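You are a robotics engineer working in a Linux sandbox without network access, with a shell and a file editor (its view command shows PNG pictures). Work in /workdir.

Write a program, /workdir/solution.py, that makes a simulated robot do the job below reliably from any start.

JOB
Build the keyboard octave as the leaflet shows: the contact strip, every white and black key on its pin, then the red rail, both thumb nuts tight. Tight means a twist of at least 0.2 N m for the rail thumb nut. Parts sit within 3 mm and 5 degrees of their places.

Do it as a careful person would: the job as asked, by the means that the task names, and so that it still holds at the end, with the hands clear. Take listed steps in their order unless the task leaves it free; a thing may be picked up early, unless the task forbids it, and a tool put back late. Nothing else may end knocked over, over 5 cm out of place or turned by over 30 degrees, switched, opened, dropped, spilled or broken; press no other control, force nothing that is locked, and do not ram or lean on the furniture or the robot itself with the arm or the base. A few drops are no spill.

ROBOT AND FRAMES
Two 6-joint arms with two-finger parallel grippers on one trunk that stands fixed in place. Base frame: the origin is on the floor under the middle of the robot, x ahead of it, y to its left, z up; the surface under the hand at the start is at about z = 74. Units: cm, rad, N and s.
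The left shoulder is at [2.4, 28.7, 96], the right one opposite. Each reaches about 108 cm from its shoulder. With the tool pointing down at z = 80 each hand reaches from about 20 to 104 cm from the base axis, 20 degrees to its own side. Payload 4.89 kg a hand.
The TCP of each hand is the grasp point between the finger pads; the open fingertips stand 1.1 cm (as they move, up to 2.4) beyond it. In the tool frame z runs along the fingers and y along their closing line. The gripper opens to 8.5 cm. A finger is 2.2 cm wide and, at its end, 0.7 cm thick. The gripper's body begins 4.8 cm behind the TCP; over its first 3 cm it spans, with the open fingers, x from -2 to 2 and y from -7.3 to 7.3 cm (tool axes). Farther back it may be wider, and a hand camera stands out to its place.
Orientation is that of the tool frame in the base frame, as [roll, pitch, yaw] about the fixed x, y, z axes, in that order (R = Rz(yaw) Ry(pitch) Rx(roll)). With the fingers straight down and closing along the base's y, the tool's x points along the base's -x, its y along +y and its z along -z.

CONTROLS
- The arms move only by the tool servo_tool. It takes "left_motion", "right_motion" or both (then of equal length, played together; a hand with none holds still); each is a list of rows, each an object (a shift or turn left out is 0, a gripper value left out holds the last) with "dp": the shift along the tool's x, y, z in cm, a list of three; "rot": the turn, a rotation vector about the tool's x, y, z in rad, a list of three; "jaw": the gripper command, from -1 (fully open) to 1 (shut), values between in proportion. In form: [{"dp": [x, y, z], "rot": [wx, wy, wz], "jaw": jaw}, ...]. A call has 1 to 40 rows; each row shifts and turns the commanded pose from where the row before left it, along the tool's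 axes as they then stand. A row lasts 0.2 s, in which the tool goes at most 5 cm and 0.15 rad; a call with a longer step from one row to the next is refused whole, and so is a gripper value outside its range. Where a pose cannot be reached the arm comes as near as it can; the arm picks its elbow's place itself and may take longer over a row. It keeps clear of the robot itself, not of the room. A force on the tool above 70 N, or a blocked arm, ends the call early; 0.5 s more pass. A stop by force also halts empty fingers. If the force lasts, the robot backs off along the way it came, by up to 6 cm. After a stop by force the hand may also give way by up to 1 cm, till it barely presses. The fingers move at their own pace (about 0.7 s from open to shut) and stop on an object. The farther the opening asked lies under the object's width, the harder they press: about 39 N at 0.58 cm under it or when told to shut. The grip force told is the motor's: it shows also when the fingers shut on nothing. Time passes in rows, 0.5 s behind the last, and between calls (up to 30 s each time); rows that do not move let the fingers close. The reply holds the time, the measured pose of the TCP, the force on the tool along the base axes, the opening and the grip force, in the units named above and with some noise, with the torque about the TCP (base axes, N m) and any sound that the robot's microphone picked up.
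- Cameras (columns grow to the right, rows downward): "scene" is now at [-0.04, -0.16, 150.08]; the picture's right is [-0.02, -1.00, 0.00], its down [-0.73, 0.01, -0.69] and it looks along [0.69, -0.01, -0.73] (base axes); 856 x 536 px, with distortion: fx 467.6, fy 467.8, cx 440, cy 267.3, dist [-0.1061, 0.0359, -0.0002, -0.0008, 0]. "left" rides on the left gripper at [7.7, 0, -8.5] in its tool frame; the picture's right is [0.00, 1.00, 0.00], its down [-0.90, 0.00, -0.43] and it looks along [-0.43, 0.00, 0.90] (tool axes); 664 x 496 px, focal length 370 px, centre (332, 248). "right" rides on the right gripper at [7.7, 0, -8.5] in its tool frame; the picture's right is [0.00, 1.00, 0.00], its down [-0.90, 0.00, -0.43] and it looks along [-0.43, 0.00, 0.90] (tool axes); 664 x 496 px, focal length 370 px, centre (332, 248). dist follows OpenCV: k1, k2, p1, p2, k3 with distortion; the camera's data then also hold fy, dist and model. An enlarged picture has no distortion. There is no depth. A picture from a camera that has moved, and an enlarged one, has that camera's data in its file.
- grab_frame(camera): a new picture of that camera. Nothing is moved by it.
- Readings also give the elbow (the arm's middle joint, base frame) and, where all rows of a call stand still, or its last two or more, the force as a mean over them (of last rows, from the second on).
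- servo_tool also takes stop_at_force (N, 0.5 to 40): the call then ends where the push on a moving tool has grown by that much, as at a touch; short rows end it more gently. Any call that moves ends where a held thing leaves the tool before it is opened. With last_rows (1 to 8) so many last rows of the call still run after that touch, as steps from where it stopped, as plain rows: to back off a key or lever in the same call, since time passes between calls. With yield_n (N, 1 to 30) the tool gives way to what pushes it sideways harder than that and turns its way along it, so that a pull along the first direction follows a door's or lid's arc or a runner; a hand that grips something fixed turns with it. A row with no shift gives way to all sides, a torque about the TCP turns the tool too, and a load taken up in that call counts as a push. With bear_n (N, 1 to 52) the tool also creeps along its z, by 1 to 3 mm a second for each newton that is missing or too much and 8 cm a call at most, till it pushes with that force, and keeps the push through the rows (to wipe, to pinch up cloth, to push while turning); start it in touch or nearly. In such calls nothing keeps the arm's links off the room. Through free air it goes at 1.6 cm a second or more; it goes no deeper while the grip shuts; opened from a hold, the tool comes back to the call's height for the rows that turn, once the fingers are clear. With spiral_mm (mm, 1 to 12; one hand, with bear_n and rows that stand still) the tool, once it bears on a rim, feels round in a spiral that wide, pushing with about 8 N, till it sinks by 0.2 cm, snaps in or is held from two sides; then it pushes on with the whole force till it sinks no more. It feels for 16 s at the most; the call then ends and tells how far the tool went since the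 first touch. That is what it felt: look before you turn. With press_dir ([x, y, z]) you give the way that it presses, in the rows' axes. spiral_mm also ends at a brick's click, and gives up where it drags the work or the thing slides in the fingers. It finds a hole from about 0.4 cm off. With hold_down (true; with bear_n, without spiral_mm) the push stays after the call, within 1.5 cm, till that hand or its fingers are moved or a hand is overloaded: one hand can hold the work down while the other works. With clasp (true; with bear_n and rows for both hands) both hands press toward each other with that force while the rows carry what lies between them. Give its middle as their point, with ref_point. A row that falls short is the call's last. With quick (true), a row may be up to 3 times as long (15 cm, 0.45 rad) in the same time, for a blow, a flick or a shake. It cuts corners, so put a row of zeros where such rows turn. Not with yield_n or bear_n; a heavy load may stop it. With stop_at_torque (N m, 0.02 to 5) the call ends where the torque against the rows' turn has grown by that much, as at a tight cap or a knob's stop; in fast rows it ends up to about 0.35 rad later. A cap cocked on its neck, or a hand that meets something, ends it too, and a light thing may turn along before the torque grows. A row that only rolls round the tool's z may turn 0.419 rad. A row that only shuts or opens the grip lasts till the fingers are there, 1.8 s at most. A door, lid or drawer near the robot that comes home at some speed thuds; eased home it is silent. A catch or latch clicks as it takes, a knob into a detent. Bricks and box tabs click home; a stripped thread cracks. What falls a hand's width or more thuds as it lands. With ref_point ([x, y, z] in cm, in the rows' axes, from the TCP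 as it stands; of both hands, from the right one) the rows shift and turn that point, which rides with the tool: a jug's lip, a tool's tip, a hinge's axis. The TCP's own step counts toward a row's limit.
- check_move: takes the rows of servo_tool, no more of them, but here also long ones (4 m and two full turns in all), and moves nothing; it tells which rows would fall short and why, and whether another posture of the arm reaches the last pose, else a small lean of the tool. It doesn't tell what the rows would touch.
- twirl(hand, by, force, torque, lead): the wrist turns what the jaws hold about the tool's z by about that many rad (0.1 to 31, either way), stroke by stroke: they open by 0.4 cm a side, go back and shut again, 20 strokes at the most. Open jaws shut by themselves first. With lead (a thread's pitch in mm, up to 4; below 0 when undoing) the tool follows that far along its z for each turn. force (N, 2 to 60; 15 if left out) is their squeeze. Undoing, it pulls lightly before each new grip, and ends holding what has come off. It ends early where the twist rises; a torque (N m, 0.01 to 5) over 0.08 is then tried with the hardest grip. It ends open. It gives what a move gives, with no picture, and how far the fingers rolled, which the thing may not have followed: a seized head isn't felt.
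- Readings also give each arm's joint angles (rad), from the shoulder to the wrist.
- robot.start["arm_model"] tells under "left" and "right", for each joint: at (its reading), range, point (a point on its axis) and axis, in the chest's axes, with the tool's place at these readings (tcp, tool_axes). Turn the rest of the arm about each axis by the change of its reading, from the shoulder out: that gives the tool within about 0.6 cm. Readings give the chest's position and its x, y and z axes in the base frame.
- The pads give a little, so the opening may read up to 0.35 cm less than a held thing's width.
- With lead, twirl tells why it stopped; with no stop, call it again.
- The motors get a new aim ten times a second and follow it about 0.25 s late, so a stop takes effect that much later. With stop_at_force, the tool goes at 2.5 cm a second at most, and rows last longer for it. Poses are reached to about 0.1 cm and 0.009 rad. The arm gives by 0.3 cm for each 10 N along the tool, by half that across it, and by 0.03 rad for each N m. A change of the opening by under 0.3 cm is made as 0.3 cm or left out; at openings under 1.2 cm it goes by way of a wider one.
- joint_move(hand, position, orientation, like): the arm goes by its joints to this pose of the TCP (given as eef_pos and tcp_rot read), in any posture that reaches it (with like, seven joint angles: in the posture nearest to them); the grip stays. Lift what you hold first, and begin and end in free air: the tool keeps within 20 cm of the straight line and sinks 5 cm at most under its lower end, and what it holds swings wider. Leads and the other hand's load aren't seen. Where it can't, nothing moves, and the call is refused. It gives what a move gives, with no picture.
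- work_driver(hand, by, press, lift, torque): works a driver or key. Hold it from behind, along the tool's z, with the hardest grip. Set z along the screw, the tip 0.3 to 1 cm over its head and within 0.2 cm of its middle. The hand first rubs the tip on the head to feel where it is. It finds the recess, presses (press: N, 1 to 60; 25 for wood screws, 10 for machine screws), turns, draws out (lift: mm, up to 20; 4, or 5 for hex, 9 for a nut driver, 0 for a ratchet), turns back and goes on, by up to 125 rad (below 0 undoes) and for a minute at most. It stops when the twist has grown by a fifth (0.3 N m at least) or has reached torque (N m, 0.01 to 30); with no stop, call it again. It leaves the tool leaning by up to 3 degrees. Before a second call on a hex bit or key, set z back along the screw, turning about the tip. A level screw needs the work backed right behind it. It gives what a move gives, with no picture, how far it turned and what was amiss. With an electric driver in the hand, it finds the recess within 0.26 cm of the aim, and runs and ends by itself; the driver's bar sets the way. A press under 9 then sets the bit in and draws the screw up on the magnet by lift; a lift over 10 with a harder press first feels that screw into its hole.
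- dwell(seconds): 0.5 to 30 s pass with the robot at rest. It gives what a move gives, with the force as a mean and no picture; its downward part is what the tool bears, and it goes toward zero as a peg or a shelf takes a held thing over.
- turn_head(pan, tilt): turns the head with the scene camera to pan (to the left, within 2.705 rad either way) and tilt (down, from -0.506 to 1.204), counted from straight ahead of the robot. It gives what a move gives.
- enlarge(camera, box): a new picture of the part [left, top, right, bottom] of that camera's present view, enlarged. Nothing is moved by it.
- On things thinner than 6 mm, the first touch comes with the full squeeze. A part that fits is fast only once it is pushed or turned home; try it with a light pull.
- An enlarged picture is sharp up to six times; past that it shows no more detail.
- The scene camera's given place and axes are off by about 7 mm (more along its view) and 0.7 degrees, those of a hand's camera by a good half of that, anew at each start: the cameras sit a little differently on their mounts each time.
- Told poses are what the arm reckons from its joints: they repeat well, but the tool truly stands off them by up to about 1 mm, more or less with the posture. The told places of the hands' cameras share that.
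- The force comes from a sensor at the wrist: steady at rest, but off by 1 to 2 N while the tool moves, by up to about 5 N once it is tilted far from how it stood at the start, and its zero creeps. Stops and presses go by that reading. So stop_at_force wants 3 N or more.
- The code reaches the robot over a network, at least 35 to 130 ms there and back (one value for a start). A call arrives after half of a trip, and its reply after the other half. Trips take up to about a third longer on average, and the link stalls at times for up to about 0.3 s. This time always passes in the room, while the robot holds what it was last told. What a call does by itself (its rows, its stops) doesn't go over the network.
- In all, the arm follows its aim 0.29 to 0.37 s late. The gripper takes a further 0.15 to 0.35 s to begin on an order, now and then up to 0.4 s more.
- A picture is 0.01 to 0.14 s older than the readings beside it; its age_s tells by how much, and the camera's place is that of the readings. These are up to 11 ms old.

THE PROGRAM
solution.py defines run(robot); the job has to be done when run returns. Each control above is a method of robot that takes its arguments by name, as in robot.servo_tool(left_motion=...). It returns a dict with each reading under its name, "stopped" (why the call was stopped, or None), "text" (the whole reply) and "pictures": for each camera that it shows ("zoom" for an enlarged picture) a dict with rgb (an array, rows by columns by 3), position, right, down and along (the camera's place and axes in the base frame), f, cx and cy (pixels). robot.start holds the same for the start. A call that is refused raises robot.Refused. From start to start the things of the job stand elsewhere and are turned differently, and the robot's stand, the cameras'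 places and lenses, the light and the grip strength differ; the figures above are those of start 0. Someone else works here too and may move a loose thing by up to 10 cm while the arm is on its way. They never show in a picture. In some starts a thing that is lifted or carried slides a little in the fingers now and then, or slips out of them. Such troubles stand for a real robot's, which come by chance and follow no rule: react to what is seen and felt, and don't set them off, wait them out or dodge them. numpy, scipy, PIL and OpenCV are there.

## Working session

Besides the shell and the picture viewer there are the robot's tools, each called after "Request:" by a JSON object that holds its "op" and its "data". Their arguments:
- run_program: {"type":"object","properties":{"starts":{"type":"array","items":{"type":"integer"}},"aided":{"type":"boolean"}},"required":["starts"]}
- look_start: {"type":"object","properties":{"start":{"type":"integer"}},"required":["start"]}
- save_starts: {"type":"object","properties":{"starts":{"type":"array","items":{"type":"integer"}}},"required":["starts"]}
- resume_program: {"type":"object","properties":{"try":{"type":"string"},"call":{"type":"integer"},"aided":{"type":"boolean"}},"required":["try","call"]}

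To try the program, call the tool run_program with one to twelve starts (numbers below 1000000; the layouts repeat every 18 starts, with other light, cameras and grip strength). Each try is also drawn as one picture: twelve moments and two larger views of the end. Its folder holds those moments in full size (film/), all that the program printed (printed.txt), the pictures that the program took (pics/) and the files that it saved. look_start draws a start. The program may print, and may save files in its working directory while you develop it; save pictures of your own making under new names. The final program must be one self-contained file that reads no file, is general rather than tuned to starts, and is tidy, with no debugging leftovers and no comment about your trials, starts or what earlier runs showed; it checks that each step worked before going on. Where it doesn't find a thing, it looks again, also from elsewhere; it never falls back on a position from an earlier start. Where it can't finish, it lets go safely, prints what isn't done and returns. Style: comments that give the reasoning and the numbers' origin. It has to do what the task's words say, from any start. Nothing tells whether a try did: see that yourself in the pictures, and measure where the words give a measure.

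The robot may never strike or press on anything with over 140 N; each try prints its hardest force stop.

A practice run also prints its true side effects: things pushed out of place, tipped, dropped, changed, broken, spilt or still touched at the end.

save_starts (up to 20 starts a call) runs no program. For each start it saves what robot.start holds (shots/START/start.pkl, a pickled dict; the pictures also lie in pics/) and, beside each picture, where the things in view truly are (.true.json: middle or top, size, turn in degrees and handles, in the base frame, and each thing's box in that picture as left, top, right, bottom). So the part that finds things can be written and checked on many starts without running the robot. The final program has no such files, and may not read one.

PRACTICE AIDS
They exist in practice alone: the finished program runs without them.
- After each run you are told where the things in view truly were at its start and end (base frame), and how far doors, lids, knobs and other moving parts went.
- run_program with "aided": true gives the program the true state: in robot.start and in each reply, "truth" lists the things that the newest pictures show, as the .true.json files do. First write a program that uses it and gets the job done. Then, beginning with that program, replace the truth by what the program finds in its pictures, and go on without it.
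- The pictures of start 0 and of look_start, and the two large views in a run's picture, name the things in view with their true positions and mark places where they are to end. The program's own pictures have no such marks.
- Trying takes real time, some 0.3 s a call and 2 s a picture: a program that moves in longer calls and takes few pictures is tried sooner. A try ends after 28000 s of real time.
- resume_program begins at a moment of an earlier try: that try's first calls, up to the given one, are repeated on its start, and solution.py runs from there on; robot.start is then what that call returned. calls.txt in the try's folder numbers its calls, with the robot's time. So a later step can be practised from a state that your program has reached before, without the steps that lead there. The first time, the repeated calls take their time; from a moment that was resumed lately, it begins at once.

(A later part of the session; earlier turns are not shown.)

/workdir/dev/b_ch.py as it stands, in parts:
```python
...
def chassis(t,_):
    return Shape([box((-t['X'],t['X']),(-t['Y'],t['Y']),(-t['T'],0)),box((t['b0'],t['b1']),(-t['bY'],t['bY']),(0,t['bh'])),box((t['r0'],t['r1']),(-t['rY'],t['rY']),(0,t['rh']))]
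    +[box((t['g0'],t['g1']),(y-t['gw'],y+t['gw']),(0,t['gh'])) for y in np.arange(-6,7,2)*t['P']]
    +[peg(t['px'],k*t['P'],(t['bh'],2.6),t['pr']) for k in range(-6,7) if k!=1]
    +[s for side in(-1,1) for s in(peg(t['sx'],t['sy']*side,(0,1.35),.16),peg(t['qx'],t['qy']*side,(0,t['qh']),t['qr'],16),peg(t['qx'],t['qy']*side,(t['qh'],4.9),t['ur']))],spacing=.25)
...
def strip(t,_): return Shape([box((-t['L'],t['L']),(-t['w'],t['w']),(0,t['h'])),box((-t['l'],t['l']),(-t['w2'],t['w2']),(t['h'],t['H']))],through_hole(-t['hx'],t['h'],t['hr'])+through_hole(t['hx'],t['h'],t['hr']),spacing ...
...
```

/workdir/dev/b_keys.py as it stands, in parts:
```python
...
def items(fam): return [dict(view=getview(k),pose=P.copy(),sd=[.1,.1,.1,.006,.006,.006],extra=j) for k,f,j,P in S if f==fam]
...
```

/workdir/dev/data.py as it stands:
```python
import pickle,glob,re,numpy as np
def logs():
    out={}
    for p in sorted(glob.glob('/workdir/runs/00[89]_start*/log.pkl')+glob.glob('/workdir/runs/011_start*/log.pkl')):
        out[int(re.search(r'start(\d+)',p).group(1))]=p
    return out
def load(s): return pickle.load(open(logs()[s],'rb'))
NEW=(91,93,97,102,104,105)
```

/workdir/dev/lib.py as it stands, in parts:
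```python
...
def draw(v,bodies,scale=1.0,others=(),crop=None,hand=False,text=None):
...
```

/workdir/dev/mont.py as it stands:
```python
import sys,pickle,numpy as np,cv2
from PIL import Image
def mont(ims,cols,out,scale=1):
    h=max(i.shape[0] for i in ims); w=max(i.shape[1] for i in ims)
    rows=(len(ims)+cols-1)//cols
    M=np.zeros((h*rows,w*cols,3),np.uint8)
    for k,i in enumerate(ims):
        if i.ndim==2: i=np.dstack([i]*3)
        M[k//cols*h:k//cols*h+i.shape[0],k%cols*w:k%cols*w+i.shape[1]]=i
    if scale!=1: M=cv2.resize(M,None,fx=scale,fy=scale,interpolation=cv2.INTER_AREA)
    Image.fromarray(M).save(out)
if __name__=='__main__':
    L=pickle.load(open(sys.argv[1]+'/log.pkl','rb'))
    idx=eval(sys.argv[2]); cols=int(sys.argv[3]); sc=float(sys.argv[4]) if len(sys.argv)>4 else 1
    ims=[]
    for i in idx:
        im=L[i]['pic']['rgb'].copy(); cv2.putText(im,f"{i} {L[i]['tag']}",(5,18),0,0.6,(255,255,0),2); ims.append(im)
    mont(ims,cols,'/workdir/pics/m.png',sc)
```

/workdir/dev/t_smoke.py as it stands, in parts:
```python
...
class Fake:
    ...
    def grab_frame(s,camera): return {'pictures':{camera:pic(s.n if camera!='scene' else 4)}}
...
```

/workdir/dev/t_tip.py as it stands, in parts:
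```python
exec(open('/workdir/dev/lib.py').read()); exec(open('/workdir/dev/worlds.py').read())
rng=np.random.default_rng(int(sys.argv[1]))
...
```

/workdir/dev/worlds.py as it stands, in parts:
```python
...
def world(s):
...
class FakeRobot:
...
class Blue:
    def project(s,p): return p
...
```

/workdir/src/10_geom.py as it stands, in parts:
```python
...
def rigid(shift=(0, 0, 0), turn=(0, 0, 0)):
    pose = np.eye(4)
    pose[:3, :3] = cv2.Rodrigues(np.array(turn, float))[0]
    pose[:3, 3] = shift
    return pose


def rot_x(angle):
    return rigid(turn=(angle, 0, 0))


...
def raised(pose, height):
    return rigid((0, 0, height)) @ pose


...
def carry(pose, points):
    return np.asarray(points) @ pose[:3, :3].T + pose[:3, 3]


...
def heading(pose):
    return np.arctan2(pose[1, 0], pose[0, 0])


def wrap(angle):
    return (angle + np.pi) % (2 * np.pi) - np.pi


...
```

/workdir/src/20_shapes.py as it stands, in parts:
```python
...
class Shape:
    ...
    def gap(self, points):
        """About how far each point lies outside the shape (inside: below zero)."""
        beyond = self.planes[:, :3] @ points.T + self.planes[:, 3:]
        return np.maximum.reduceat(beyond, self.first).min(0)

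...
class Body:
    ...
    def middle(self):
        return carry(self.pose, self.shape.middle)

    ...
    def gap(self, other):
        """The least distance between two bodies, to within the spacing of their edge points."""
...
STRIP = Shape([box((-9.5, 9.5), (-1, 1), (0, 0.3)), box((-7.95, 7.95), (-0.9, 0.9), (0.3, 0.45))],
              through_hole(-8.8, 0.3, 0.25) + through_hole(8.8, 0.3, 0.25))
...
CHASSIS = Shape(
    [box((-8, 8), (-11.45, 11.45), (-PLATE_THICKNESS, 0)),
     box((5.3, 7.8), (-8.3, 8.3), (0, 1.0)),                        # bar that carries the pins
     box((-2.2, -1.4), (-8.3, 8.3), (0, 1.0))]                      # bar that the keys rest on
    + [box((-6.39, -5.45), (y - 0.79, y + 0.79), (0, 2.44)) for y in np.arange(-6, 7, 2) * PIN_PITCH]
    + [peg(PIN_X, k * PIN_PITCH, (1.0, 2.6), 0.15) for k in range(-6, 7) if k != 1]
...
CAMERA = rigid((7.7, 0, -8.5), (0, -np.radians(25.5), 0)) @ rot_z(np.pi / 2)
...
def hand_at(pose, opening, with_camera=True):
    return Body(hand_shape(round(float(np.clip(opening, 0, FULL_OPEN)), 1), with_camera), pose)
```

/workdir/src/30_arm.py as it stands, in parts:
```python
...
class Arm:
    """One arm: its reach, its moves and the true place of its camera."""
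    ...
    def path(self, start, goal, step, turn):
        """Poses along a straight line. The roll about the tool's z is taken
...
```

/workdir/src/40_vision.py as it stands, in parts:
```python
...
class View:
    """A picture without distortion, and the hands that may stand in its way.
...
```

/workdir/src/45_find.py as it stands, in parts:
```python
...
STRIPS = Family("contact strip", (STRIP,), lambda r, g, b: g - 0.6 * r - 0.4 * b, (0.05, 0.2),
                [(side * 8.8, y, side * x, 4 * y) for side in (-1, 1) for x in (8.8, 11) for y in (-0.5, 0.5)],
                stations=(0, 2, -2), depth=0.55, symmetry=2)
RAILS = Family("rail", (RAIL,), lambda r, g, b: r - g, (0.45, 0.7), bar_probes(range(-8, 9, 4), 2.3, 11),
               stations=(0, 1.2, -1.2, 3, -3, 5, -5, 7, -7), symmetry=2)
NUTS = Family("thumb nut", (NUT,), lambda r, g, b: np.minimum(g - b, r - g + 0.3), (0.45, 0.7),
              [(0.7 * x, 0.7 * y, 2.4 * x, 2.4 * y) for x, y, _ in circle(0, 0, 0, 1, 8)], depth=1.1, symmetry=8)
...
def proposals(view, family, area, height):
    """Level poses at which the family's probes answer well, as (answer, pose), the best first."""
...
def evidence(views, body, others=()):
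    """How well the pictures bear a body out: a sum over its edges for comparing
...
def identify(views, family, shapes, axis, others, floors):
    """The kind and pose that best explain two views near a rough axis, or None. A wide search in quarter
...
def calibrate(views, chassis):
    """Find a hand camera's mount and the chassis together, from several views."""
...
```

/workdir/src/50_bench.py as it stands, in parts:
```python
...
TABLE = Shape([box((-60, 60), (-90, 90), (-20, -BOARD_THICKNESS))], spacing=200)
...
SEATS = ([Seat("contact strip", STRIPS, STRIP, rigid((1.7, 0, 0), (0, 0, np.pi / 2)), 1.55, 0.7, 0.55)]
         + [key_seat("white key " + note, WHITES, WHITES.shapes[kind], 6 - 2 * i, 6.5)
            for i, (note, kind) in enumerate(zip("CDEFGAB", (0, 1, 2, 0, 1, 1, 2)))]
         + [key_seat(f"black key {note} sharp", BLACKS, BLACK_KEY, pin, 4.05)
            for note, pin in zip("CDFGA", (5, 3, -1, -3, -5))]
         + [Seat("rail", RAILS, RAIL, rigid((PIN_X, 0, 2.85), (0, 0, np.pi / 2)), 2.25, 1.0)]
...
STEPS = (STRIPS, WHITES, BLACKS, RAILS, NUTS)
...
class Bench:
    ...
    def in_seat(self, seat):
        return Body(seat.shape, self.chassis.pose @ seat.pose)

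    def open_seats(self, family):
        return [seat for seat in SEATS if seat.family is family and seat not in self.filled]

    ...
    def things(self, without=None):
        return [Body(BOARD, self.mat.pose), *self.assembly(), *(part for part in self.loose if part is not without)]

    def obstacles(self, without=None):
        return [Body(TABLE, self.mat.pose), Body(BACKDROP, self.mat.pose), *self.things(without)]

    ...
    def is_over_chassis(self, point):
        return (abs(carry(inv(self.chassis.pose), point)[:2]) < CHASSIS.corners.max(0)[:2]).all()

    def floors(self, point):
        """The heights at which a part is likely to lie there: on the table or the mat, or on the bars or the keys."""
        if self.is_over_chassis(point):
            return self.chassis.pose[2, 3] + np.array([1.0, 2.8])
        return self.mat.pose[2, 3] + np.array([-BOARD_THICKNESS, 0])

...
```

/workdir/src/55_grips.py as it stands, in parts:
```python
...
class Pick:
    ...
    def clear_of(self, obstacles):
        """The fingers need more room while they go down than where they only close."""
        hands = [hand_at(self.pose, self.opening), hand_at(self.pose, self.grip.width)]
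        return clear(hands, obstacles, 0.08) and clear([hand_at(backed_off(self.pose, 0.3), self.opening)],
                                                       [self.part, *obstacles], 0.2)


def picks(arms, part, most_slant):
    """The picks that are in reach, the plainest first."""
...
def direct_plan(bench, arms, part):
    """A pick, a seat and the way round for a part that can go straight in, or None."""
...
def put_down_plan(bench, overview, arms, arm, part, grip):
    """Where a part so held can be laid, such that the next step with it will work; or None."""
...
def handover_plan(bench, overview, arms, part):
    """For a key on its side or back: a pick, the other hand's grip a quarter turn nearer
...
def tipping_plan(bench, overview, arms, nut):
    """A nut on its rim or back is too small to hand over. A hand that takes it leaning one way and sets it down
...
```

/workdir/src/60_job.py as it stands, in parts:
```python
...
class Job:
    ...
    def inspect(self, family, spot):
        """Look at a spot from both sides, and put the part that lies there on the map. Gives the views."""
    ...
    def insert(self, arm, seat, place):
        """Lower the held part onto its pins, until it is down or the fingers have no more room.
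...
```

View /workdir/pics/miss1005.png

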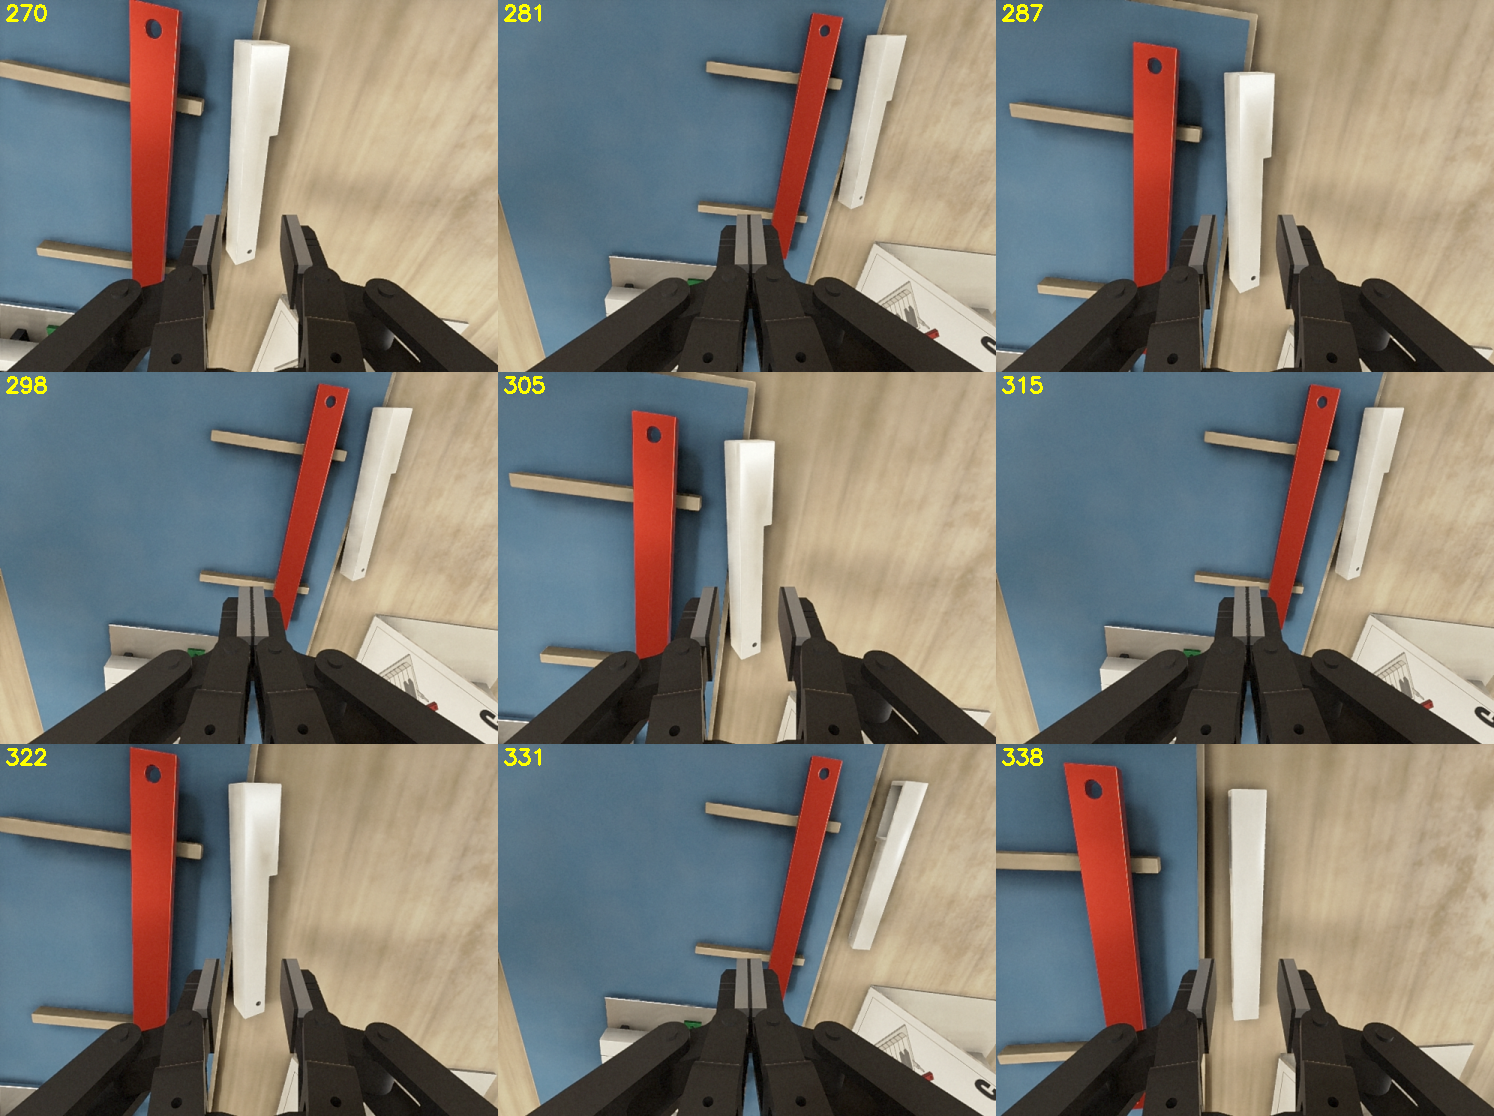

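```bash
cd /workdir; cat > solution.py <<'EOF'
import numpy as np
from scipy.spatial.transform import Rotation
def show(tag, r):
    t = [(t['centre'], t['yaw'], t['tilt']) for t in r.get('truth') or [] if 'white' in t['name'] and t['centre'][0] > 92]
    print(tag, 'open', r['left_grip_width'], 'grip', r['left_finger_force'], 'force', r['left_force'], 'pos', r['left_eef_pos'], t)
def run(robot):
    show('after shutting', robot.start)
    show('dwell', robot.dwell(seconds=0.5))
    R = Rotation.from_euler('xyz', robot.start['left_tcp_rot']).as_matrix()
    for k in range(4):
        r = robot.servo_tool(left_motion=[{'dp': (R.T @ [0, 0, 0.75]).tolist()}, {}])
        r['truth'] = robot.grab_frame(camera='left').get('truth')
        show('lift %d' % k, r)
EOF
sed -n 233,238p runs/020_start1005/calls.txt
```

```text
233 501.9 s servo_tool
234 502.1 s grab_frame
235 505.9 s servo_tool
236 507.3 s servo_tool
237 508.4 s dwell
238 509.8 s servo_tool
```

Request:
{"op": "resume_program", "data": {"try": "020_start1005", "call": 236, "aided": true}}

```text
start 1005: the program ran to its end; ended at 514 s after 9 calls; force stops 0; side effects: keys white2 is still touched; picture: runs/021_start1005/film.png
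truly, at the start (base frame, cm): contact strip middle [85.0, 34.5, 76.6], turned -90.0 degrees; red hinge rail middle [91.0, 34.5, 76.5], turned -90.0 degrees; right notched white key middle [72.0, 42.5, 76.0], turned -87.0 degrees; twice notched white key middle [72.0, -13.5, 76.0], turned -92.0 degrees; left notched white key middle [97.0, 37.5, 75.6], turned -171.0 degrees; right notched white key middle [72.0, -19.0, 76.0], turned -88.0 degrees; twice notched white key middle [72.0, 37.0, 76.0], turned -92.0 degrees; twice notched white key middle [60.2, 4.3, 75.8], turned -121.0 degrees; left notched white key middle [72.0, 31.5, 76.0], turned -88.0 degrees; loose black key middle [97.3, -28.3, 75.4], turned 2.0 degrees; loose black key middle [98.2, -5.4, 74.6], turned 2.0 degrees; loose black key middle [61.2, -14.5, 75.4], turned -180.0 degrees; loose black key middle [89.1, -5.4, 76.5], turned -83.0 degrees; loose black key middle [90.3, -33.7, 75.4], turned 117.0 degrees; rail thumb nut middle [69.0, -25.5, 75.7], turned -90.0 degrees; rail thumb nut middle [76.0, -25.5, 75.7], turned -90.0 degrees
truly, at the end (base frame, cm): contact strip middle [82.8, 9.0, 76.2], turned -90.0 degrees; red hinge rail middle [91.0, 34.5, 76.5], turned -90.0 degrees; right notched white key middle [81.0, 16.0, 77.6], turned -90.0 degrees; twice notched white key middle [81.0, 6.6, 77.6], turned -90.0 degrees; left notched white key middle [96.9, 37.4, 78.5], turned -170.0 degrees; right notched white key middle [81.0, 8.9, 77.6], turned -90.0 degrees; twice notched white key middle [81.0, 13.7, 77.6], turned -90.0 degrees; twice notched white key middle [81.0, 4.3, 77.6], turned -90.0 degrees; left notched white key middle [81.1, 11.3, 77.6], turned -90.0 degrees; loose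 black key middle [97.3, -28.3, 75.4], turned 2.0 degrees; loose black key middle [98.2, -5.4, 74.6], turned 2.0 degrees; loose black key middle [61.2, -14.5, 75.4], turned -180.0 degrees; loose black key middle [89.1, -5.4, 76.5], turned -83.0 degrees; loose black key middle [90.3, -33.7, 75.4], turned 117.0 degrees; rail thumb nut middle [69.0, -25.5, 75.7], turned -90.0 degrees; rail thumb nut middle [76.0, -25.5, 75.7], turned -90.0 degrees
after shutting open 1.92 grip 35.7 force [2.4, 0.6, 1.9] pos [97.07, 36.61, 78.34] [([96.9, 37.4, 75.6], -170.0, 27)]
dwell open 1.92 grip 35.9 force [2.8, 0.6, 2.4] pos [97.07, 36.61, 78.34] [([96.9, 37.4, 75.6], -170.0, 27)]
lift 0 open 1.89 grip 35.7 force [0.3, 0.0, -1.1] pos [97.03, 36.63, 79.0] [([96.9, 37.4, 76.3], -170.0, 27)]
lift 1 open 1.89 grip 36.1 force [0.5, -0.6, -0.2] pos [97.07, 36.63, 79.75] [([96.9, 37.4, 77.0], -170.0, 27)]
lift 2 open 1.89 grip 35.8 force [0.3, -0.2, -1.9] pos [97.04, 36.62, 80.55] [([96.9, 37.4, 77.8], -170.0, 26)]
lift 3 open 1.89 grip 35.4 force [0.5, -0.6, -1.5] pos [97.05, 36.6, 81.25] [([96.9, 37.4, 78.5], -170.0, 26)]
```

```bash
cd /workdir; cp solution.py dev/probe_lift.py; cp dev/final_v1.py solution.py; md5sum solution.py
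```

```text
10552796792862f7db7c4c1f6e2f6c7d  solution.py
```

```bash
cd /workdir; export OMP_NUM_THREADS=1; cat > dev/t_fuzz.py <<'EOF'
# random resting places of one part, with the bench as it is at that step; does the planner find a way?
exec(open('/workdir/dev/lib.py').read()); exec(open('/workdir/dev/worlds.py').read())
import inspect
def PICKS(B,arms,p,s): return picks(B,arms,p,s) if 'bench' in inspect.signature(picks).parameters else picks(arms,p,s)
rng=np.random.default_rng(int(sys.argv[1])); where=sys.argv[3]; fams=[STEPS[int(k)] for k in sys.argv[4]]
def solve(B,arms,V,p):
    log=[]
    for k in range(5):
        if direct_plan(B,arms,p): return True,log
        if p.quarter and p.family is NUTS:
            plan=tipping_plan(B,V,arms,p)
            if plan: p.pose=put_down_plan(B,V,arms,plan[0].arm,p,plan[1]); log.append('tip'); continue
        elif p.quarter:
            plan=handover_plan(B,V,arms,p)
            if plan:
                spot=put_down_plan(B,V,arms,plan[1].arm,p,plan[1].grip)
                if spot is None: return False,log+['no spot after handover']
                p.pose=spot; log.append('hand'); continue
        ob=B.obstacles(p); n=0
        for pick in itertools.islice((k for k in PICKS(B,arms,p,.6) if k.clear_of(ob)),20):
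            n+=1; spot=put_down_plan(B,V,arms,pick.arm,p,pick.grip)
            if spot is not None: p.pose=spot; log.append('move'); break
        else: return False,log+['STUCK %d picks'%n]
    return False,log+['LOOP']
for fam in fams:
  good=0; N=int(sys.argv[2]); t0=time.time()
  for it in range(N):
    s=int(rng.integers(18)); B=world(s); arms=[Arm(FakeRobot(s),n) for n in ('left','right')]; V=Blue(); V.B=B
    k=STEPS.index(fam); B.filled=[x for x in SEATS if STEPS.index(x.family)<k]; B.loose=[q for q in B.loose if STEPS.index(q.family)>=k]
    mine=[q for q in B.loose if q.family is fam]; rng.shuffle(mine); p=mine[0]; home=p.middle
    for q in mine[1:]:      # the others are in their seats by the time this one is the last left
        B.filled.append(rng.choice([x for x in B.open_seats(fam) if x.shape is q.shape])); B.loose.remove(q)
    goal=B.in_seat(B.open_seats(fam)[0]); things=B.things(p)
    for tries in range(300):
        if where=='moved': a=rng.uniform(0,6.3); xy=home[:2]+rng.uniform(4,10)*np.array([np.cos(a),np.sin(a)]); yaw=heading(p.pose)+rng.normal()*.2; roll=0
        else:
            u=rng.uniform() if where=='slip' else rng.uniform(.8,1); xy=(home+(goal.middle-home)*u)[:2]+rng.normal(size=2)*2
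            yaw=heading(p.pose)+u*wrap(heading(goal.pose)-heading(p.pose))+rng.normal()*.25
            roll=0 if fam in (STRIPS,RAILS) else rng.choice([0,0,1,-1,2] if fam is not NUTS else [0,0,1,2])*np.pi/2
        pose=rigid((*xy,84),(0,0,yaw))@rot_x(roll)@rigid(-p.shape.middle); b=Body(p.shape,pose)
        ob=[Body(TABLE,B.mat.pose)]+things
        for i in range(200):
            g=min(b.gap(o) for o in ob)
            if g<.004: break
            b.pose=raised(b.pose,-g)
        pts=carry(b.pose,p.shape.hull); touch=np.min([o.shape.gap(carry(inv(o.pose),pts)) for o in ob],0)<.03
        on_ch=b.lowest>75.3
        if on_ch!=(where=='chassis') or (on_ch and not B.is_over_chassis(b.middle)): continue
        if on_ch or touch.sum()>2 and (carry(inv(rigid(b.middle,(0,0,yaw))),pts[touch])[:,:2].min(0)<0).all() and (carry(inv(rigid(b.middle,(0,0,yaw))),pts[touch])[:,:2].max(0)>0).all(): break
    else: continue
    p.pose=b.pose; desc='%s layout %d rel %s abs %s low %.2f yaw %.0f q%d'%(fam.name,s,(p.middle-B.chassis.pose[:3,3])[:2].round(1),p.middle[:2].round(0),p.lowest,np.degrees(wrap(yaw)),p.quarter)
    ok,log=solve(B,arms,V,p); good+=ok
    if not ok: print('  ',desc,log,flush=True)
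  print(where,fam.name,good,'of',N,'%.0fs'%(time.time()-t0),flush=True)
EOF
(timeout 560 python dev/t_fuzz.py 1 12 slip 03412 > /tmp/f1.txt 2>&1 &); timeout 560 python dev/t_fuzz.py 2 12 moved 03412 > /tmp/f2.txt 2>&1; sleep 5; cat /tmp/f1.txt /tmp/f2.txt
```

```text
   contact strip layout 8 rel [ 4.  25.9] abs [90. 20.] low 75.05 yaw -106 q0 ['STUCK 0 picks']
   contact strip layout 9 rel [ 4.5 23.4] abs [86. 32.] low 75.05 yaw -107 q0 ['STUCK 0 picks']
   contact strip layout 17 rel [ 3.8 21. ] abs [90. 30.] low 75.05 yaw -107 q0 ['STUCK 0 picks']
   contact strip layout 5 rel [ 3.5 21.9] abs [90. 31.] low 75.05 yaw -99 q0 ['STUCK 0 picks']
   contact strip layout 3 rel [ 5.5 22.1] abs [87. 26.] low 75.05 yaw -91 q0 ['STUCK 0 picks']
   contact strip layout 8 rel [ 2.  22.6] abs [88. 17.] low 75.05 yaw -109 q0 ['STUCK 0 picks']
   contact strip layout 13 rel [ 3.  23.9] abs [84. 33.] low 75.05 yaw -93 q0 ['STUCK 0 picks']
   contact strip layout 17 rel [ 5. 27.] abs [91. 36.] low 75.05 yaw -88 q0 ['STUCK 0 picks']
   contact strip layout 12 rel [ 0.8 25.6] abs [82. 25.] low 75.05 yaw -84 q0 ['STUCK 0 picks']
   contact strip layout 6 rel [-3. 15.] abs [78.  9.] low 75.05 yaw -164 q0 ['STUCK 0 picks']
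   contact strip layout 7 rel [ 3.5 13.4] abs [84. 12.] low 75.05 yaw 171 q0 ['STUCK 0 picks']
   contact strip layout 17 rel [ 2.3 23.6] abs [88. 33.] low 75.05 yaw -81 q0 ['STUCK 0 picks']
slip contact strip 0 of 12 196s
   contact strip layout 15 rel [ 6.3 31.1] abs [87. 40.] low 75.05 yaw -88 q0 ['STUCK 0 picks']
   contact strip layout 4 rel [ 0. 24.] abs [81. 23.] low 75.05 yaw -93 q0 ['STUCK 0 picks']
   contact strip layout 8 rel [ 4.9 21.5] abs [91. 16.] low 75.05 yaw -99 q0 ['STUCK 0 picks']
   contact strip layout 16 rel [12.9 26.1] abs [94. 35.] low 75.05 yaw -88 q0 ['STUCK 0 picks']
   contact strip layout 9 rel [ 1.9 34.7] abs [83. 44.] low 75.05 yaw -80 q0 ['STUCK 0 picks']
   contact strip layout 17 rel [ 4.6 21.2] abs [91. 30.] low 75.05 yaw -102 q0 ['STUCK 0 picks']
   contact strip layout 1 rel [ 5.2 21.4] abs [86. 35.] low 75.05 yaw -101 q0 ['STUCK 0 picks']
   contact strip layout 8 rel [ 0.6 22.5] abs [87. 16.] low 75.05 yaw -89 q0 ['STUCK 0 picks']
   contact strip layout 1 rel [ 6.6 32.3] abs [88. 46.] low 75.05 yaw -95 q0 ['STUCK 0 picks']
   contact strip layout 11 rel [ 4.3 30.4] abs [85. 34.] low 75.05 yaw -91 q0 ['STUCK 0 picks']
   contact strip layout 6 rel [ 5.5 29.6] abs [86. 24.] low 75.05 yaw -103 q0 ['STUCK 0 picks']
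   contact strip layout 10 rel [ 3.9 21.2] abs [90. 20.] low 75.05 yaw -98 q0 ['STUCK 0 picks']
moved contact strip 0 of 12 183s
   rail layout 12 rel [17.7 19.5] abs [99. 19.] low 74.00 yaw -86 q0 ['STUCK 0 picks']
moved rail 11 of 12 42s
moved thumb nut 12 of 12 3s
moved white key 12 of 12 1s
moved black key 12 of 12 10s
```

```bash
cd /workdir; export OMP_NUM_THREADS=1; cat /tmp/f1.txt | tail -8; for s in 1013 1014; do ls runs/020_start$s/pics | grep -v json | sed -n 44,62p | tr '\n' ' '; echo; done; grep -h "not where it was\|fingers missed" runs/01[3-9]_*/trace.txt | grep "! take" | cut -c1-80; grep -l "" runs/0*/printed.txt | xargs grep -c "strip is not where" | grep -v ":0"
```

```text
   contact strip layout 17 rel [ 5. 27.] abs [91. 36.] low 75.05 yaw -88 q0 ['STUCK 0 picks']
   contact strip layout 12 rel [ 0.8 25.6] abs [82. 25.] low 75.05 yaw -84 q0 ['STUCK 0 picks']
   contact strip layout 6 rel [-3. 15.] abs [78.  9.] low 75.05 yaw -164 q0 ['STUCK 0 picks']
   contact strip layout 7 rel [ 3.5 13.4] abs [84. 12.] low 75.05 yaw 171 q0 ['STUCK 0 picks']
   contact strip layout 17 rel [ 2.3 23.6] abs [88. 33.] low 75.05 yaw -81 q0 ['STUCK 0 picks']
slip contact strip 0 of 12 196s
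slip rail 12 of 12 51s
slip thumb nut 12 of 12 3s
108_left.png 111_left.png 113_left.png 116_left.png 118_left.png 121_left.png 127_zoom.png 130_left.png 132_left.png 134_left.png 140_left.png 141_zoom.png 145_left.png 146_zoom.png 153_left.png 159_left.png 160_zoom.png 163_left.png 164_zoom.png 
110_left.png 113_left.png 115_left.png 118_left.png 120_left.png 123_left.png 129_zoom.png 132_left.png 134_left.png 136_left.png 142_left.png 143_zoom.png 146_left.png 147_zoom.png 156_right.png 162_right.png 163_zoom.png 166_right.png 167_zoom.png 
[92 158]   ! take a contact strip is not where it was
[102 177]   ! take a contact strip is not where it was
[112 195]   ! take a contact strip is not where it was
[122 214]   ! take a contact strip is not where it was
[132 232]   ! take a contact strip is not where it was
[142 250]   ! take a contact strip is not where it was
[152 268]   ! take a contact strip is not where it was
[124 245]   ! take a white key is not where it was
[234 475]   ! take the fingers missed a white key
[289 552]   ! take the fingers missed a black key
[365 700]   ! take the fingers missed a black key
[304 543]   ! take a black key is not where it was
[473 866]   ! take a black key is not where it was
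[223 431]   ! take a white key is not where it was
[873 1571]   ! take a thumb nut is not where it was
[886 1596]   ! take a thumb nut is not where it was
[719 1298]   ! take a thumb nut is not where it was
[117 271]   ! take the fingers missed a white key
[206 428]   ! take the fingers missed a white key
runs/013_start0/printed.txt:7
runs/020_start1013/printed.txt:1
runs/020_start1014/printed.txt:1
```

```bash
cd /workdir; export OMP_NUM_THREADS=1; python - <<'EOF'
import sys; sys.path.insert(0,'dev')
import cv2,numpy as np
from mont import mont
ims=[]
for s,ns in ((1013,(121,130,134)),(1014,(123,132,136))):
  for n in ns:
    im=cv2.imread(f'runs/020_start{s}/pics/{n}_left.png')[...,::-1].copy()
    im=(255*(im/255.)**.75).astype(np.uint8); im=cv2.resize(im,None,fx=.75,fy=.75,interpolation=cv2.INTER_AREA)
    cv2.putText(im,f'{s} {n}',(5,20),0,.7,(255,255,0),2); ims.append(im)
mont(ims,3,'/workdir/pics/stripmoved.png')
EOF
```

```text
(no output)
```

View /workdir/pics/stripmoved.png

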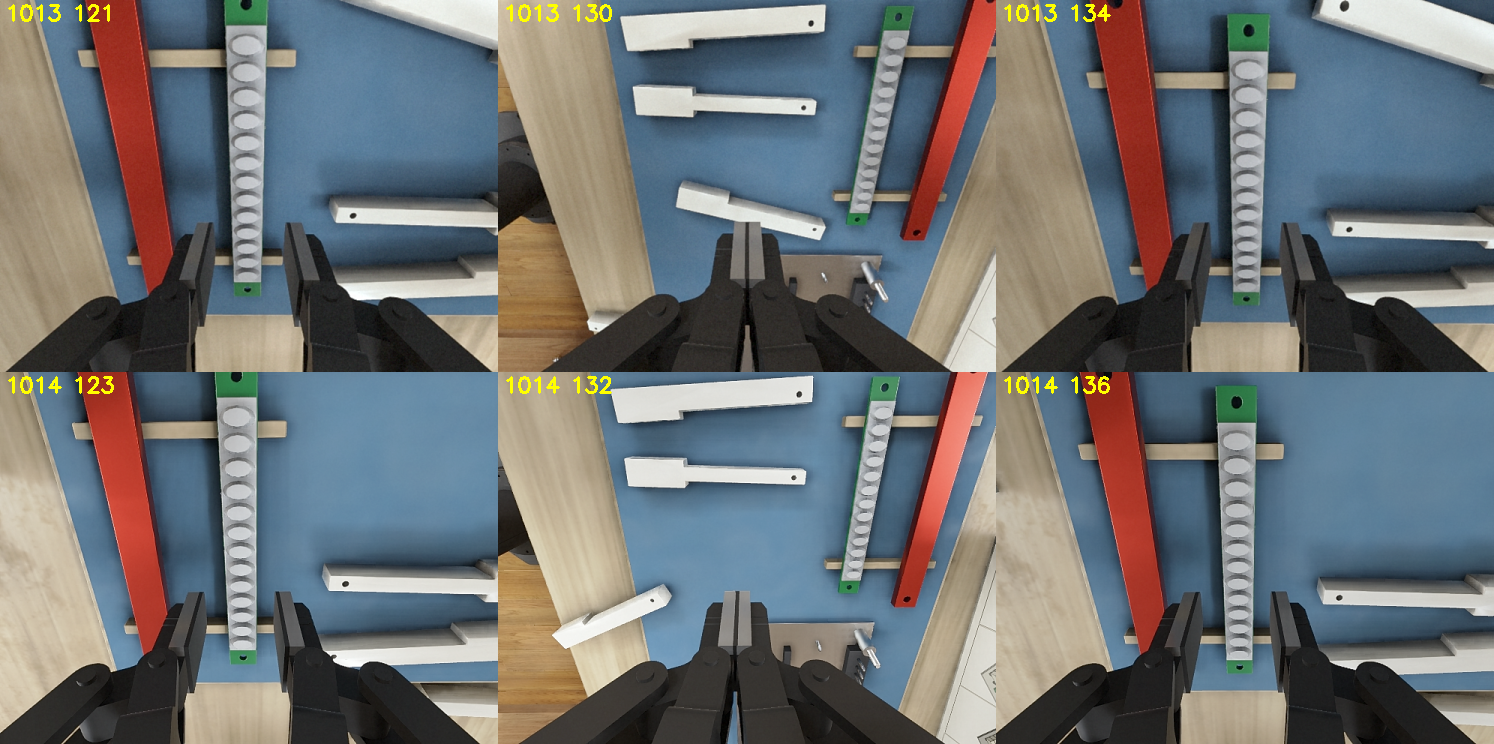

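```bash
cd /workdir; export OMP_NUM_THREADS=1; grep -h -A1 "inspect contact\|take contact" runs/01[679]_*/trace.txt | grep "contact\|took" | cut -c1-200 | awk 'NR<=60' | grep -v "^\[[0-9 ]*\] take"; cat dev/rp.py dev/two.py dev/mk_insp.py | head -120; cat runs/020_start1013/pics/121_left.json
```

```text
[81 167] inspect contact strip [88.94 23.9 ] -> [('contact strip0 [89.95 24.48 76.46] h90 r-10 p0', 'true contact stri [90.0, 24.5, 76.6] yaw-90.0 tilt0')]
[93 202]   took: refit [-0.05  0.03 -0.    0.01  0.1   0.04] open 2.06 off [ 0.09 -0.03  0.04 -0.08  0.23  0.38] true contact stri [89.9, 24.5, 76.6] yaw-90.0 tilt0
[77 167] inspect contact strip [84.78 24.3 ] -> [('contact strip0 [85.   24.44 76.47] h90 r-9 p0', 'true contact stri [85.0, 24.5, 76.6] yaw-90.0 tilt0')]
[93 203]   took: refit [-0.03  0.04 -0.    0.01  0.16 -0.03] open 2.04 off [-0.07 -0.05  0.02 -0.21 -0.18 -0.18] true contact stri [85.0, 24.5, 76.6] yaw-90.0 tilt0
[81 162] inspect contact strip [85.16 29.7 ] -> [('contact strip0 [84.95 29.54 76.33] h90 r0 p0', 'true contact stri [85.0, 29.5, 76.6] yaw-90.0 tilt0')]
[93 194]   took: refit [ 0.06 -0.05  0.   -0.02 -0.04  0.06] open 2.00 off [-0.02  0.02 -0.02 -0.22  0.27  0.1 ] true contact stri [85.0, 29.5, 76.6] yaw-90.0 tilt0
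[81 159] inspect contact strip [84.58 39.51] -> [('contact strip0 [85.05 39.27 76.18] h90 r0 p-0', 'true contact stri [85.0, 39.5, 76.6] yaw-90.0 tilt0')]
[93 195]   took: refit [ 0.02 -0.04 -0.   -0.    0.08  0.02] open 1.99 off [ 0.04  0.04  0.05 -0.09 -0.08 -0.32] true contact stri [85.0, 39.5, 76.6] yaw-90.0 tilt0
[77 158] inspect contact strip [89.61 34.16] -> [('contact strip0 [89.92 34.51 76.43] h90 r-10 p0', 'true contact stri [90.0, 34.5, 76.6] yaw-90.0 tilt0')]
[93 196]   took: refit [ 0.03 -0.04  0.   -0.   -0.04 -0.07] open 2.09 off [-0.02 -0.14 -0.01  0.02  0.2  -0.1 ] true contact stri [90.0, 34.5, 76.6] yaw-90.0 tilt0
[87 164] inspect contact strip [84.67 29.37] -> [('contact strip0 [85.   29.44 76.37] h90 r-10 p-0', 'true contact stri [85.0, 29.5, 76.6] yaw-90.0 tilt0')]
[99 195]   took: refit [-0.03 -0.05 -0.    0.01  0.06  0.01] open 2.05 off [-0.05  0.02 -0.07 -0.27 -0.04  0.1 ] true contact stri [85.1, 29.5, 76.6] yaw-90.0 tilt0
[84 174] inspect contact strip [89.42 19.39] -> [('contact strip0 [89.84 19.45 76.44] h90 r-9 p0', 'true contact stri [90.0, 19.5, 76.6] yaw-90.0 tilt0')]
[100 210]   took: refit [ 0.02 -0.05 -0.   -0.    0.05  0.04] open 2.04 off [-0.1  -0.03  0.02  0.15 -0.19 -0.13] true contact stri [89.9, 19.5, 76.6] yaw-89.0 tilt0
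[83 158] inspect contact strip [85.04 34.37] -> [('contact strip0 [85.04 34.5  76.32] h90 r0 p0', 'true contact stri [85.0, 34.5, 76.6] yaw-90.0 tilt0')]
[99 199]   took: refit [ 0.06 -0.02  0.   -0.02 -0.19  0.05] open 2.00 off [ 0.03 -0.07  0.07  0.3  -0.03  0.15] true contact stri [85.2, 34.5, 76.6] yaw-90.0 tilt0
[84 175] inspect contact strip [89.79 24.25] -> [('contact strip0 [90.   24.36 76.5 ] h90 r-9 p-0', 'true contact stri [90.0, 24.5, 76.6] yaw-90.0 tilt0')]
[100 209]   took: refit [ 0.06 -0.05 -0.    0.01  0.1  -0.01] open 2.05 off [-0.11 -0.09 -0.   -0.02  0.03  0.37] true contact stri [90.1, 24.5, 76.6] yaw-90.0 tilt0
[83 168] inspect contact strip [84.9  39.31] -> [('contact strip0 [84.92 39.5  76.46] h90 r-12 p0', 'true contact stri [85.0, 39.5, 76.6] yaw-90.0 tilt0')]
[99 201]   took: refit [ 0.01 -0.07 -0.    0.02  0.12 -0.08] open 2.08 off [ 0.   -0.03 -0.03 -0.09 -0.19  0.14] true contact stri [85.1, 39.5, 76.6] yaw-90.0 tilt0
[83 170] inspect contact strip [89.83 34.37] -> [('contact strip0 [89.98 34.48 76.55] h90 r-10 p-0', 'true contact stri [90.0, 34.5, 76.6] yaw-90.0 tilt0')]
[99 206]   took: refit [-0.02 -0.07 -0.   -0.01  0.16  0.06] open 2.04 off [-0.06  0.07  0.04 -0.09  0.11 -0.09] true contact stri [90.0, 34.5, 76.6] yaw-90.0 tilt0
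[79 180] inspect contact strip [85.08 29.48] -> [('contact strip0 [84.87 29.57 76.34] h90 r0 p-0', 'true contact stri [85.0, 29.5, 76.6] yaw-90.0 tilt0')]
[99 241]   took: refit [-0.04 -0.12  0.01 -0.01 -0.23  0.09] open 1.99 off [ 0.05 -0.1  -0.01  0.08  0.12 -0.23] true contact stri [85.1, 29.5, 76.6] yaw-90.0 tilt0
[84 198] inspect contact strip [84.67 24.54] -> [('contact strip0 [84.88 24.48 76.31] h90 r0 p0', 'true contact stri [85.0, 24.5, 76.6] yaw-90.0 tilt0')]
[100 243]   took: refit [ 0.   -0.1   0.01  0.   -0.18  0.04] open 2.00 off [ 0.05 -0.09  0.05  0.04  0.07 -0.12] true contact stri [85.1, 24.5, 76.6] yaw-90.0 tilt0
[88 205] inspect contact strip [89.96 24.5 ] -> [('contact strip0 [89.88 24.42 76.34] h90 r0 p-0', 'true contact stri [90.0, 24.5, 76.6] yaw-90.0 tilt0')]
[100 247]   took: refit [ 0.05 -0.17  0.    0.01 -0.17  0.11] open 2.00 off [-0.06 -0.05  0.03  0.15  0.17  0.31] true contact stri [90.1, 24.5, 76.6] yaw-90.0 tilt0
[87 206] inspect contact strip [84.79 29.5 ] -> [('contact strip0 [85.04 29.52 76.34] h90 r0 p0', 'true contact stri [85.0, 29.5, 76.6] yaw-90.0 tilt0')]
[99 248]   took: refit [ 0.03 -0.08  0.   -0.01 -0.15  0.06] open 1.98 off [-0.01  0.01  0.07  0.08  0.37  0.02] true contact stri [85.1, 29.5, 76.6] yaw-90.0 tilt0
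[88 208] inspect contact strip [84.83 24.64] -> [('contact strip0 [84.95 24.39 76.3 ] h90 r0 p0', 'true contact stri [85.0, 24.5, 76.6] yaw-90.0 tilt0')]
[100 250]   took: refit [ 0.06 -0.03  0.   -0.01 -0.11  0.03] open 2.00 off [ 0.01 -0.04 -0.   -0.1   0.51 -0.07] true contact stri [85.0, 24.5, 76.6] yaw-90.0 tilt0
[87 198] inspect contact strip [84.88 29.25] -> [('contact strip0 [84.95 29.44 76.32] h90 r0 p-0', 'true contact stri [85.0, 29.5, 76.6] yaw-90.0 tilt0')]
[99 239]   took: refit [ 0.03 -0.1   0.   -0.01 -0.17  0.05] open 2.00 off [ 0.    0.04  0.06 -0.04 -0.   -0.06] true contact stri [85.0, 29.5, 76.6] yaw-90.0 tilt0
# replay helpers: views of a run by call number
import json,os
class Run:
    def __init__(s,name):
        s.d=d=name if '/' in name else '/workdir/runs/'+name
        s.calls=pickle.load(open(d+'/calls.pkl','rb'))
        files=[f for f in sorted(glob.glob(d+'/pics/*.png'),key=lambda f:int(os.path.basename(f).split('_')[0])) if not os.path.basename(f).startswith('000')]
        shots=[c for c in s.calls if c[1] in('grab_frame','enlarge')]
        files=files[-len(shots):]
        s.file={c[0]:f for c,f in zip(shots,files)}; s.cam={c[0]:c[2]['camera'] for c in shots}
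    def state(s,n=None):
        fs=sorted(glob.glob(s.d+'/state*.pkl'),key=lambda f:int(f.split('state')[-1][:-4])); fs=[f for f in fs if n is None or int(f.split('state')[-1][:-4])<=n] or fs[:1]
        return pickle.load(open(fs[-1],'rb'))
    def bench(s,n=None):
        d=s.state(n); B=Bench(Body(CHASSIS,d['chassis']),Body(MAT,d['mat']))
        B.loose=[Part(STEPS[f].shapes[k],p,STEPS[f]) for p,f,k in d['loose']]; B.filled=[SEATS[i] for i in d['filled']]
        return B
    def reading(s,n): return [c[3] for c in s.calls if c[0]<=n and 'left_eef_pos' in c[3]][-1]
    def pose(s,n,h):
        r=s.reading(n); return rigid(r[h+'_eef_pos'],Rotation.from_euler('xyz',r[h+'_tcp_rot']).as_rotvec()),r[h+'_grip_width']
    def view(s,n,mount=None):
        f=s.file[n]; p=json.load(open(f[:-4]+'.json')); p['rgb']=cv2.imread(f)[...,::-1].copy(); h=s.cam[n]
        if mount is None:
            d=s.state(n); mount=Body(None,d['head'] if h=='scene' else d['mounts'][h=='right'])
        hands=[hand_at(*s.pose(n,a)) for a in('left','right')] if h=='scene' else [hand_at(s.pose(n,h)[0],s.pose(n,h)[1]+.05,False)]
        v=View(p,mount,hands); v.rgb=p['rgb']; return v
exec(open('/workdir/dev/lib.py').read())
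DEG=np.array([1,1,1,57.3,57.3,57.3]); _R={}
def getrun(s):
    if s not in _R:
        R=_R[s]=Run(s); R.H={h['n']:h for h in pickle.load(open(R.d+'/held.pkl','rb'))}
    return _R[s]
def scene(run,n):
    R=getrun(run); h=R.H[n]; seat=SEATS[h['seat']]
    work=Body(built_shape(tuple(SEATS[i] for i in h['filled'])),h['ch0']); part=Part(seat.shape,h['before'],seat.family)
    V=[R.view(n-1),R.view(n)]; ev=[]
    for i,v in enumerate(V):
        seen=Body(work.shape,work.pose); snap([v],seen,level_motions(seen.pose,.6,.6,.02),[part]); fit([v],{seen:(.3,.3,.3,.003,.003,.01)},[part],(4,3,2,2,1.5)); ev.append(evidence([v],seen,[part])[1]); seen=seen.pose
        if i==0: work.pose=rigid((*seen[:2,3],work.pose[2,3]),(0,0,heading(seen)))
        v.mount=Body(None,inv(v.told)@work.pose@inv(seen)@v.pose)
    return h,V,work,part,ev
# collect inspections (views + reference) from aided runs
exec(open('/workdir/dev/two.py').read())
import re,sys
FAM={f.name:f for f in STEPS}; out=[]
for d in sorted(sum((glob.glob('/workdir/runs/'+p) for p in sys.argv[2:]),[])):
    try: R=Run(d); L=open(d+'/trace.txt').read().splitlines()
    except Exception as e: print(d,e); continue
    prev=0
    for l in L:
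        m=re.match(r'\[(\d+) \d+\] inspect (.*?) \[(.*?)\] -> (.*)',l); n=int(l[1:l.index(' ')]) if l[:1]=='[' else prev
        if m:
            shots=[k for k in sorted(R.file) if prev<k<=n and R.cam[k]!='scene'][-2:]
            t=re.search(r"'(.*?) \[(.*?)\] h(\S+) r(\S+) p(\S+)', 'true (.*?) \[(.*?)\] yaw(\S+) tilt(\d+)",m.group(4))
            if len(shots)==2 and shots[1]-shots[0]<=3:
                out.append(dict(run=os.path.basename(d),n=n,shots=shots,family=m.group(2),spot=np.array(m.group(3).split(),float),
                   est=t and (t.group(1),np.array(t.group(2).split(),float),float(t.group(3)),float(t.group(4)),float(t.group(5))),
                   true=t and (t.group(6),np.array(t.group(7).split(','),float),float(t.group(8)),float(t.group(9)))))
        prev=n
pickle.dump(out,open(sys.argv[1],'wb')); print(len(out))
{"position": [89.87, 27.76, 91.81], "right": [-1.0, 0.0022, -0.0011], "down": [0.0014, 0.9024, 0.431], "along": [0.002, 0.431, -0.9024], "f": 369.6, "cx": 332.0, "cy": 248.0, "age_s": 0.022}
```

```bash
cd /workdir; export OMP_NUM_THREADS=1; cat > dev/fr.py <<'EOF'
# replay helper for runs of the final file (pictures only)
exec(open('/workdir/dev/lib.py').read()); exec(open('/workdir/dev/worlds.py').read())
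import os
class Final:
    def __init__(s,name):
        s.d='/workdir/runs/'+name; s.B=world(int(name.split('start')[1])%18)
        s.files={int(os.path.basename(f)[:-4].split('_')[0]):f for f in glob.glob(s.d+'/pics/*.png') if '/000_' not in f}
        s.mount={h:Body(None,np.eye(4)) for h in('left','right')}; cache=s.d+'/mounts.pkl'
        if os.path.exists(cache):
            for h,p in pickle.load(open(cache,'rb')).items(): s.mount[h].pose=p
            return
        first=min(n for n in s.files if 'zoom' in s.files[n] and n>20); early=[n for n in sorted(s.files) if n<first]
        for h in s.mount: calibrate([s.view(n) for n in [n for n in early if h in s.files[n]][-4:]],Body(CHASSIS,s.B.chassis.pose))
        pickle.dump({h:m.pose for h,m in s.mount.items()},open(cache,'wb'))
    def view(s,n,opening=0):
        f=s.files[n]; p=json.load(open(f[:-4]+'.json')); p['rgb']=cv2.imread(f)[...,::-1].copy(); h=f[:-4].split('_')[-1]
        v=View(p,s.mount[h]); v.hands=[hand_at(v.told@inv(CAMERA),opening,False)]; v.rgb=p['rgb']; v.n=n; return v
    def aim(s,n,z=76.3):
        v=s.view(n); return v
EOF
cat > dev/t_strip.py <<'EOF'
exec(open('/workdir/dev/fr.py').read())
ims=[]
def pd(p): return p and '%s h%.0f r%.0f p%.0f'%(p.middle.round(2),np.degrees(heading(p.pose)),np.degrees(p.roll),np.degrees(np.arcsin(p.pose[2,0])))
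for run in sys.argv[1:]:
    R=Final(run); B=R.B; S=[p for p in B.loose if p.family is STRIPS][0]; B.loose.remove(S); best=[]
    for n in sorted(R.files):
        if 38<n<125 and 'left' in R.files[n]:
            v=R.view(n); u=v.project(S.middle); d=norm(v.pose[:3,3]-S.middle)
            if abs(u[1]-174)<40 and abs(d-27.7)<2.5 and 30<abs(u[0]-332)<200 and abs(v.pose[:3,0]@S.pose[:3,0])<.4: best.append(v)
    V=best[:2]; print(run,[v.n for v in best],'true',S.middle)
    if len(V)<2: continue
    x,y,z=S.middle; seen=[]
    for v in V:
        pr=proposals(v,STRIPS,(x-15,x+15,y-15,y+15),76.3); print('  ',[(round(float(a),2),p[:2,3].round(1),round(np.degrees(heading(p)))) for a,p in pr[:3]]); seen.append(pr[0][1])
    turn = heading(seen[0]) + wrap(2 * (heading(seen[1]) - heading(seen[0]))) / 4
    axis = rigid((seen[0][:3, 3] + seen[1][:3, 3]) / 2, (0, 0, turn))
    near=[t for t in B.things() if t.gap(Body(STRIP,axis))<4]
    _m=merit
    def merit(v,p,o):
        m=_m(v,p,o); print('     ',pd(p),'%.0f %.2f'%(m,evidence(v,p,o)[1])); return m
    p=identify(V,STRIPS,[STRIP],axis,near,B.floors(axis[:3,3])); merit=_m; print('   ->',pd(p)); 
    if p: ims+=[draw(v,[p],1.5,near,crop=250) for v in V]
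mont(ims,4,'/workdir/pics/strip.png')
EOF
python dev/t_strip.py 020_start1013 020_start1014
```

```text
020_start1013 [102, 104, 106] true [90.    34.5   76.325]
   [(0.86, array([90. , 34.2]), 92), (0.51, array([94.8, 32.8]), 56), (0.49, array([82. , 29.8]), 152)]
   [(0.84, array([90. , 34.2]), 92), (0.51, array([86. , 33.5]), 116), (0.49, array([97.8, 29.8]), 28)]
      [90.05 34.78 76.93] h90 r-19 p0 755 0.84
      [91.79 31.77 74.23] h78 r0 p0 -inf 0.00
      [90.57 32.1  75.38] h90 r-15 p0 256 0.50
      [89.99 34.45 76.52] h90 r-10 p0 1117 0.99
   -> [89.99 34.45 76.52] h90 r-10 p0
020_start1014 [99, 103, 105] true [85.    19.5   76.325]
   [(0.83, array([85. , 19.2]), 92), (0.49, array([77. , 14.8]), 152), (0.48, array([92.8, 14.8]), 28)]
   [(0.86, array([85. , 19.2]), 92), (0.49, array([77. , 14.8]), 152), (0.49, array([90.2, 17.8]), 52)]
      [85.   19.47 76.2 ] h90 r-8 p-1 1113 0.99
      [87.26 16.8  74.23] h78 r0 p0 -inf 0.00
      [85.   19.47 76.19] h90 r-8 p-1 1115 0.99
      [85.   19.47 76.2 ] h90 r-8 p-1 1115 0.99
   -> [85.   19.47 76.19] h90 r-8 p-1
```

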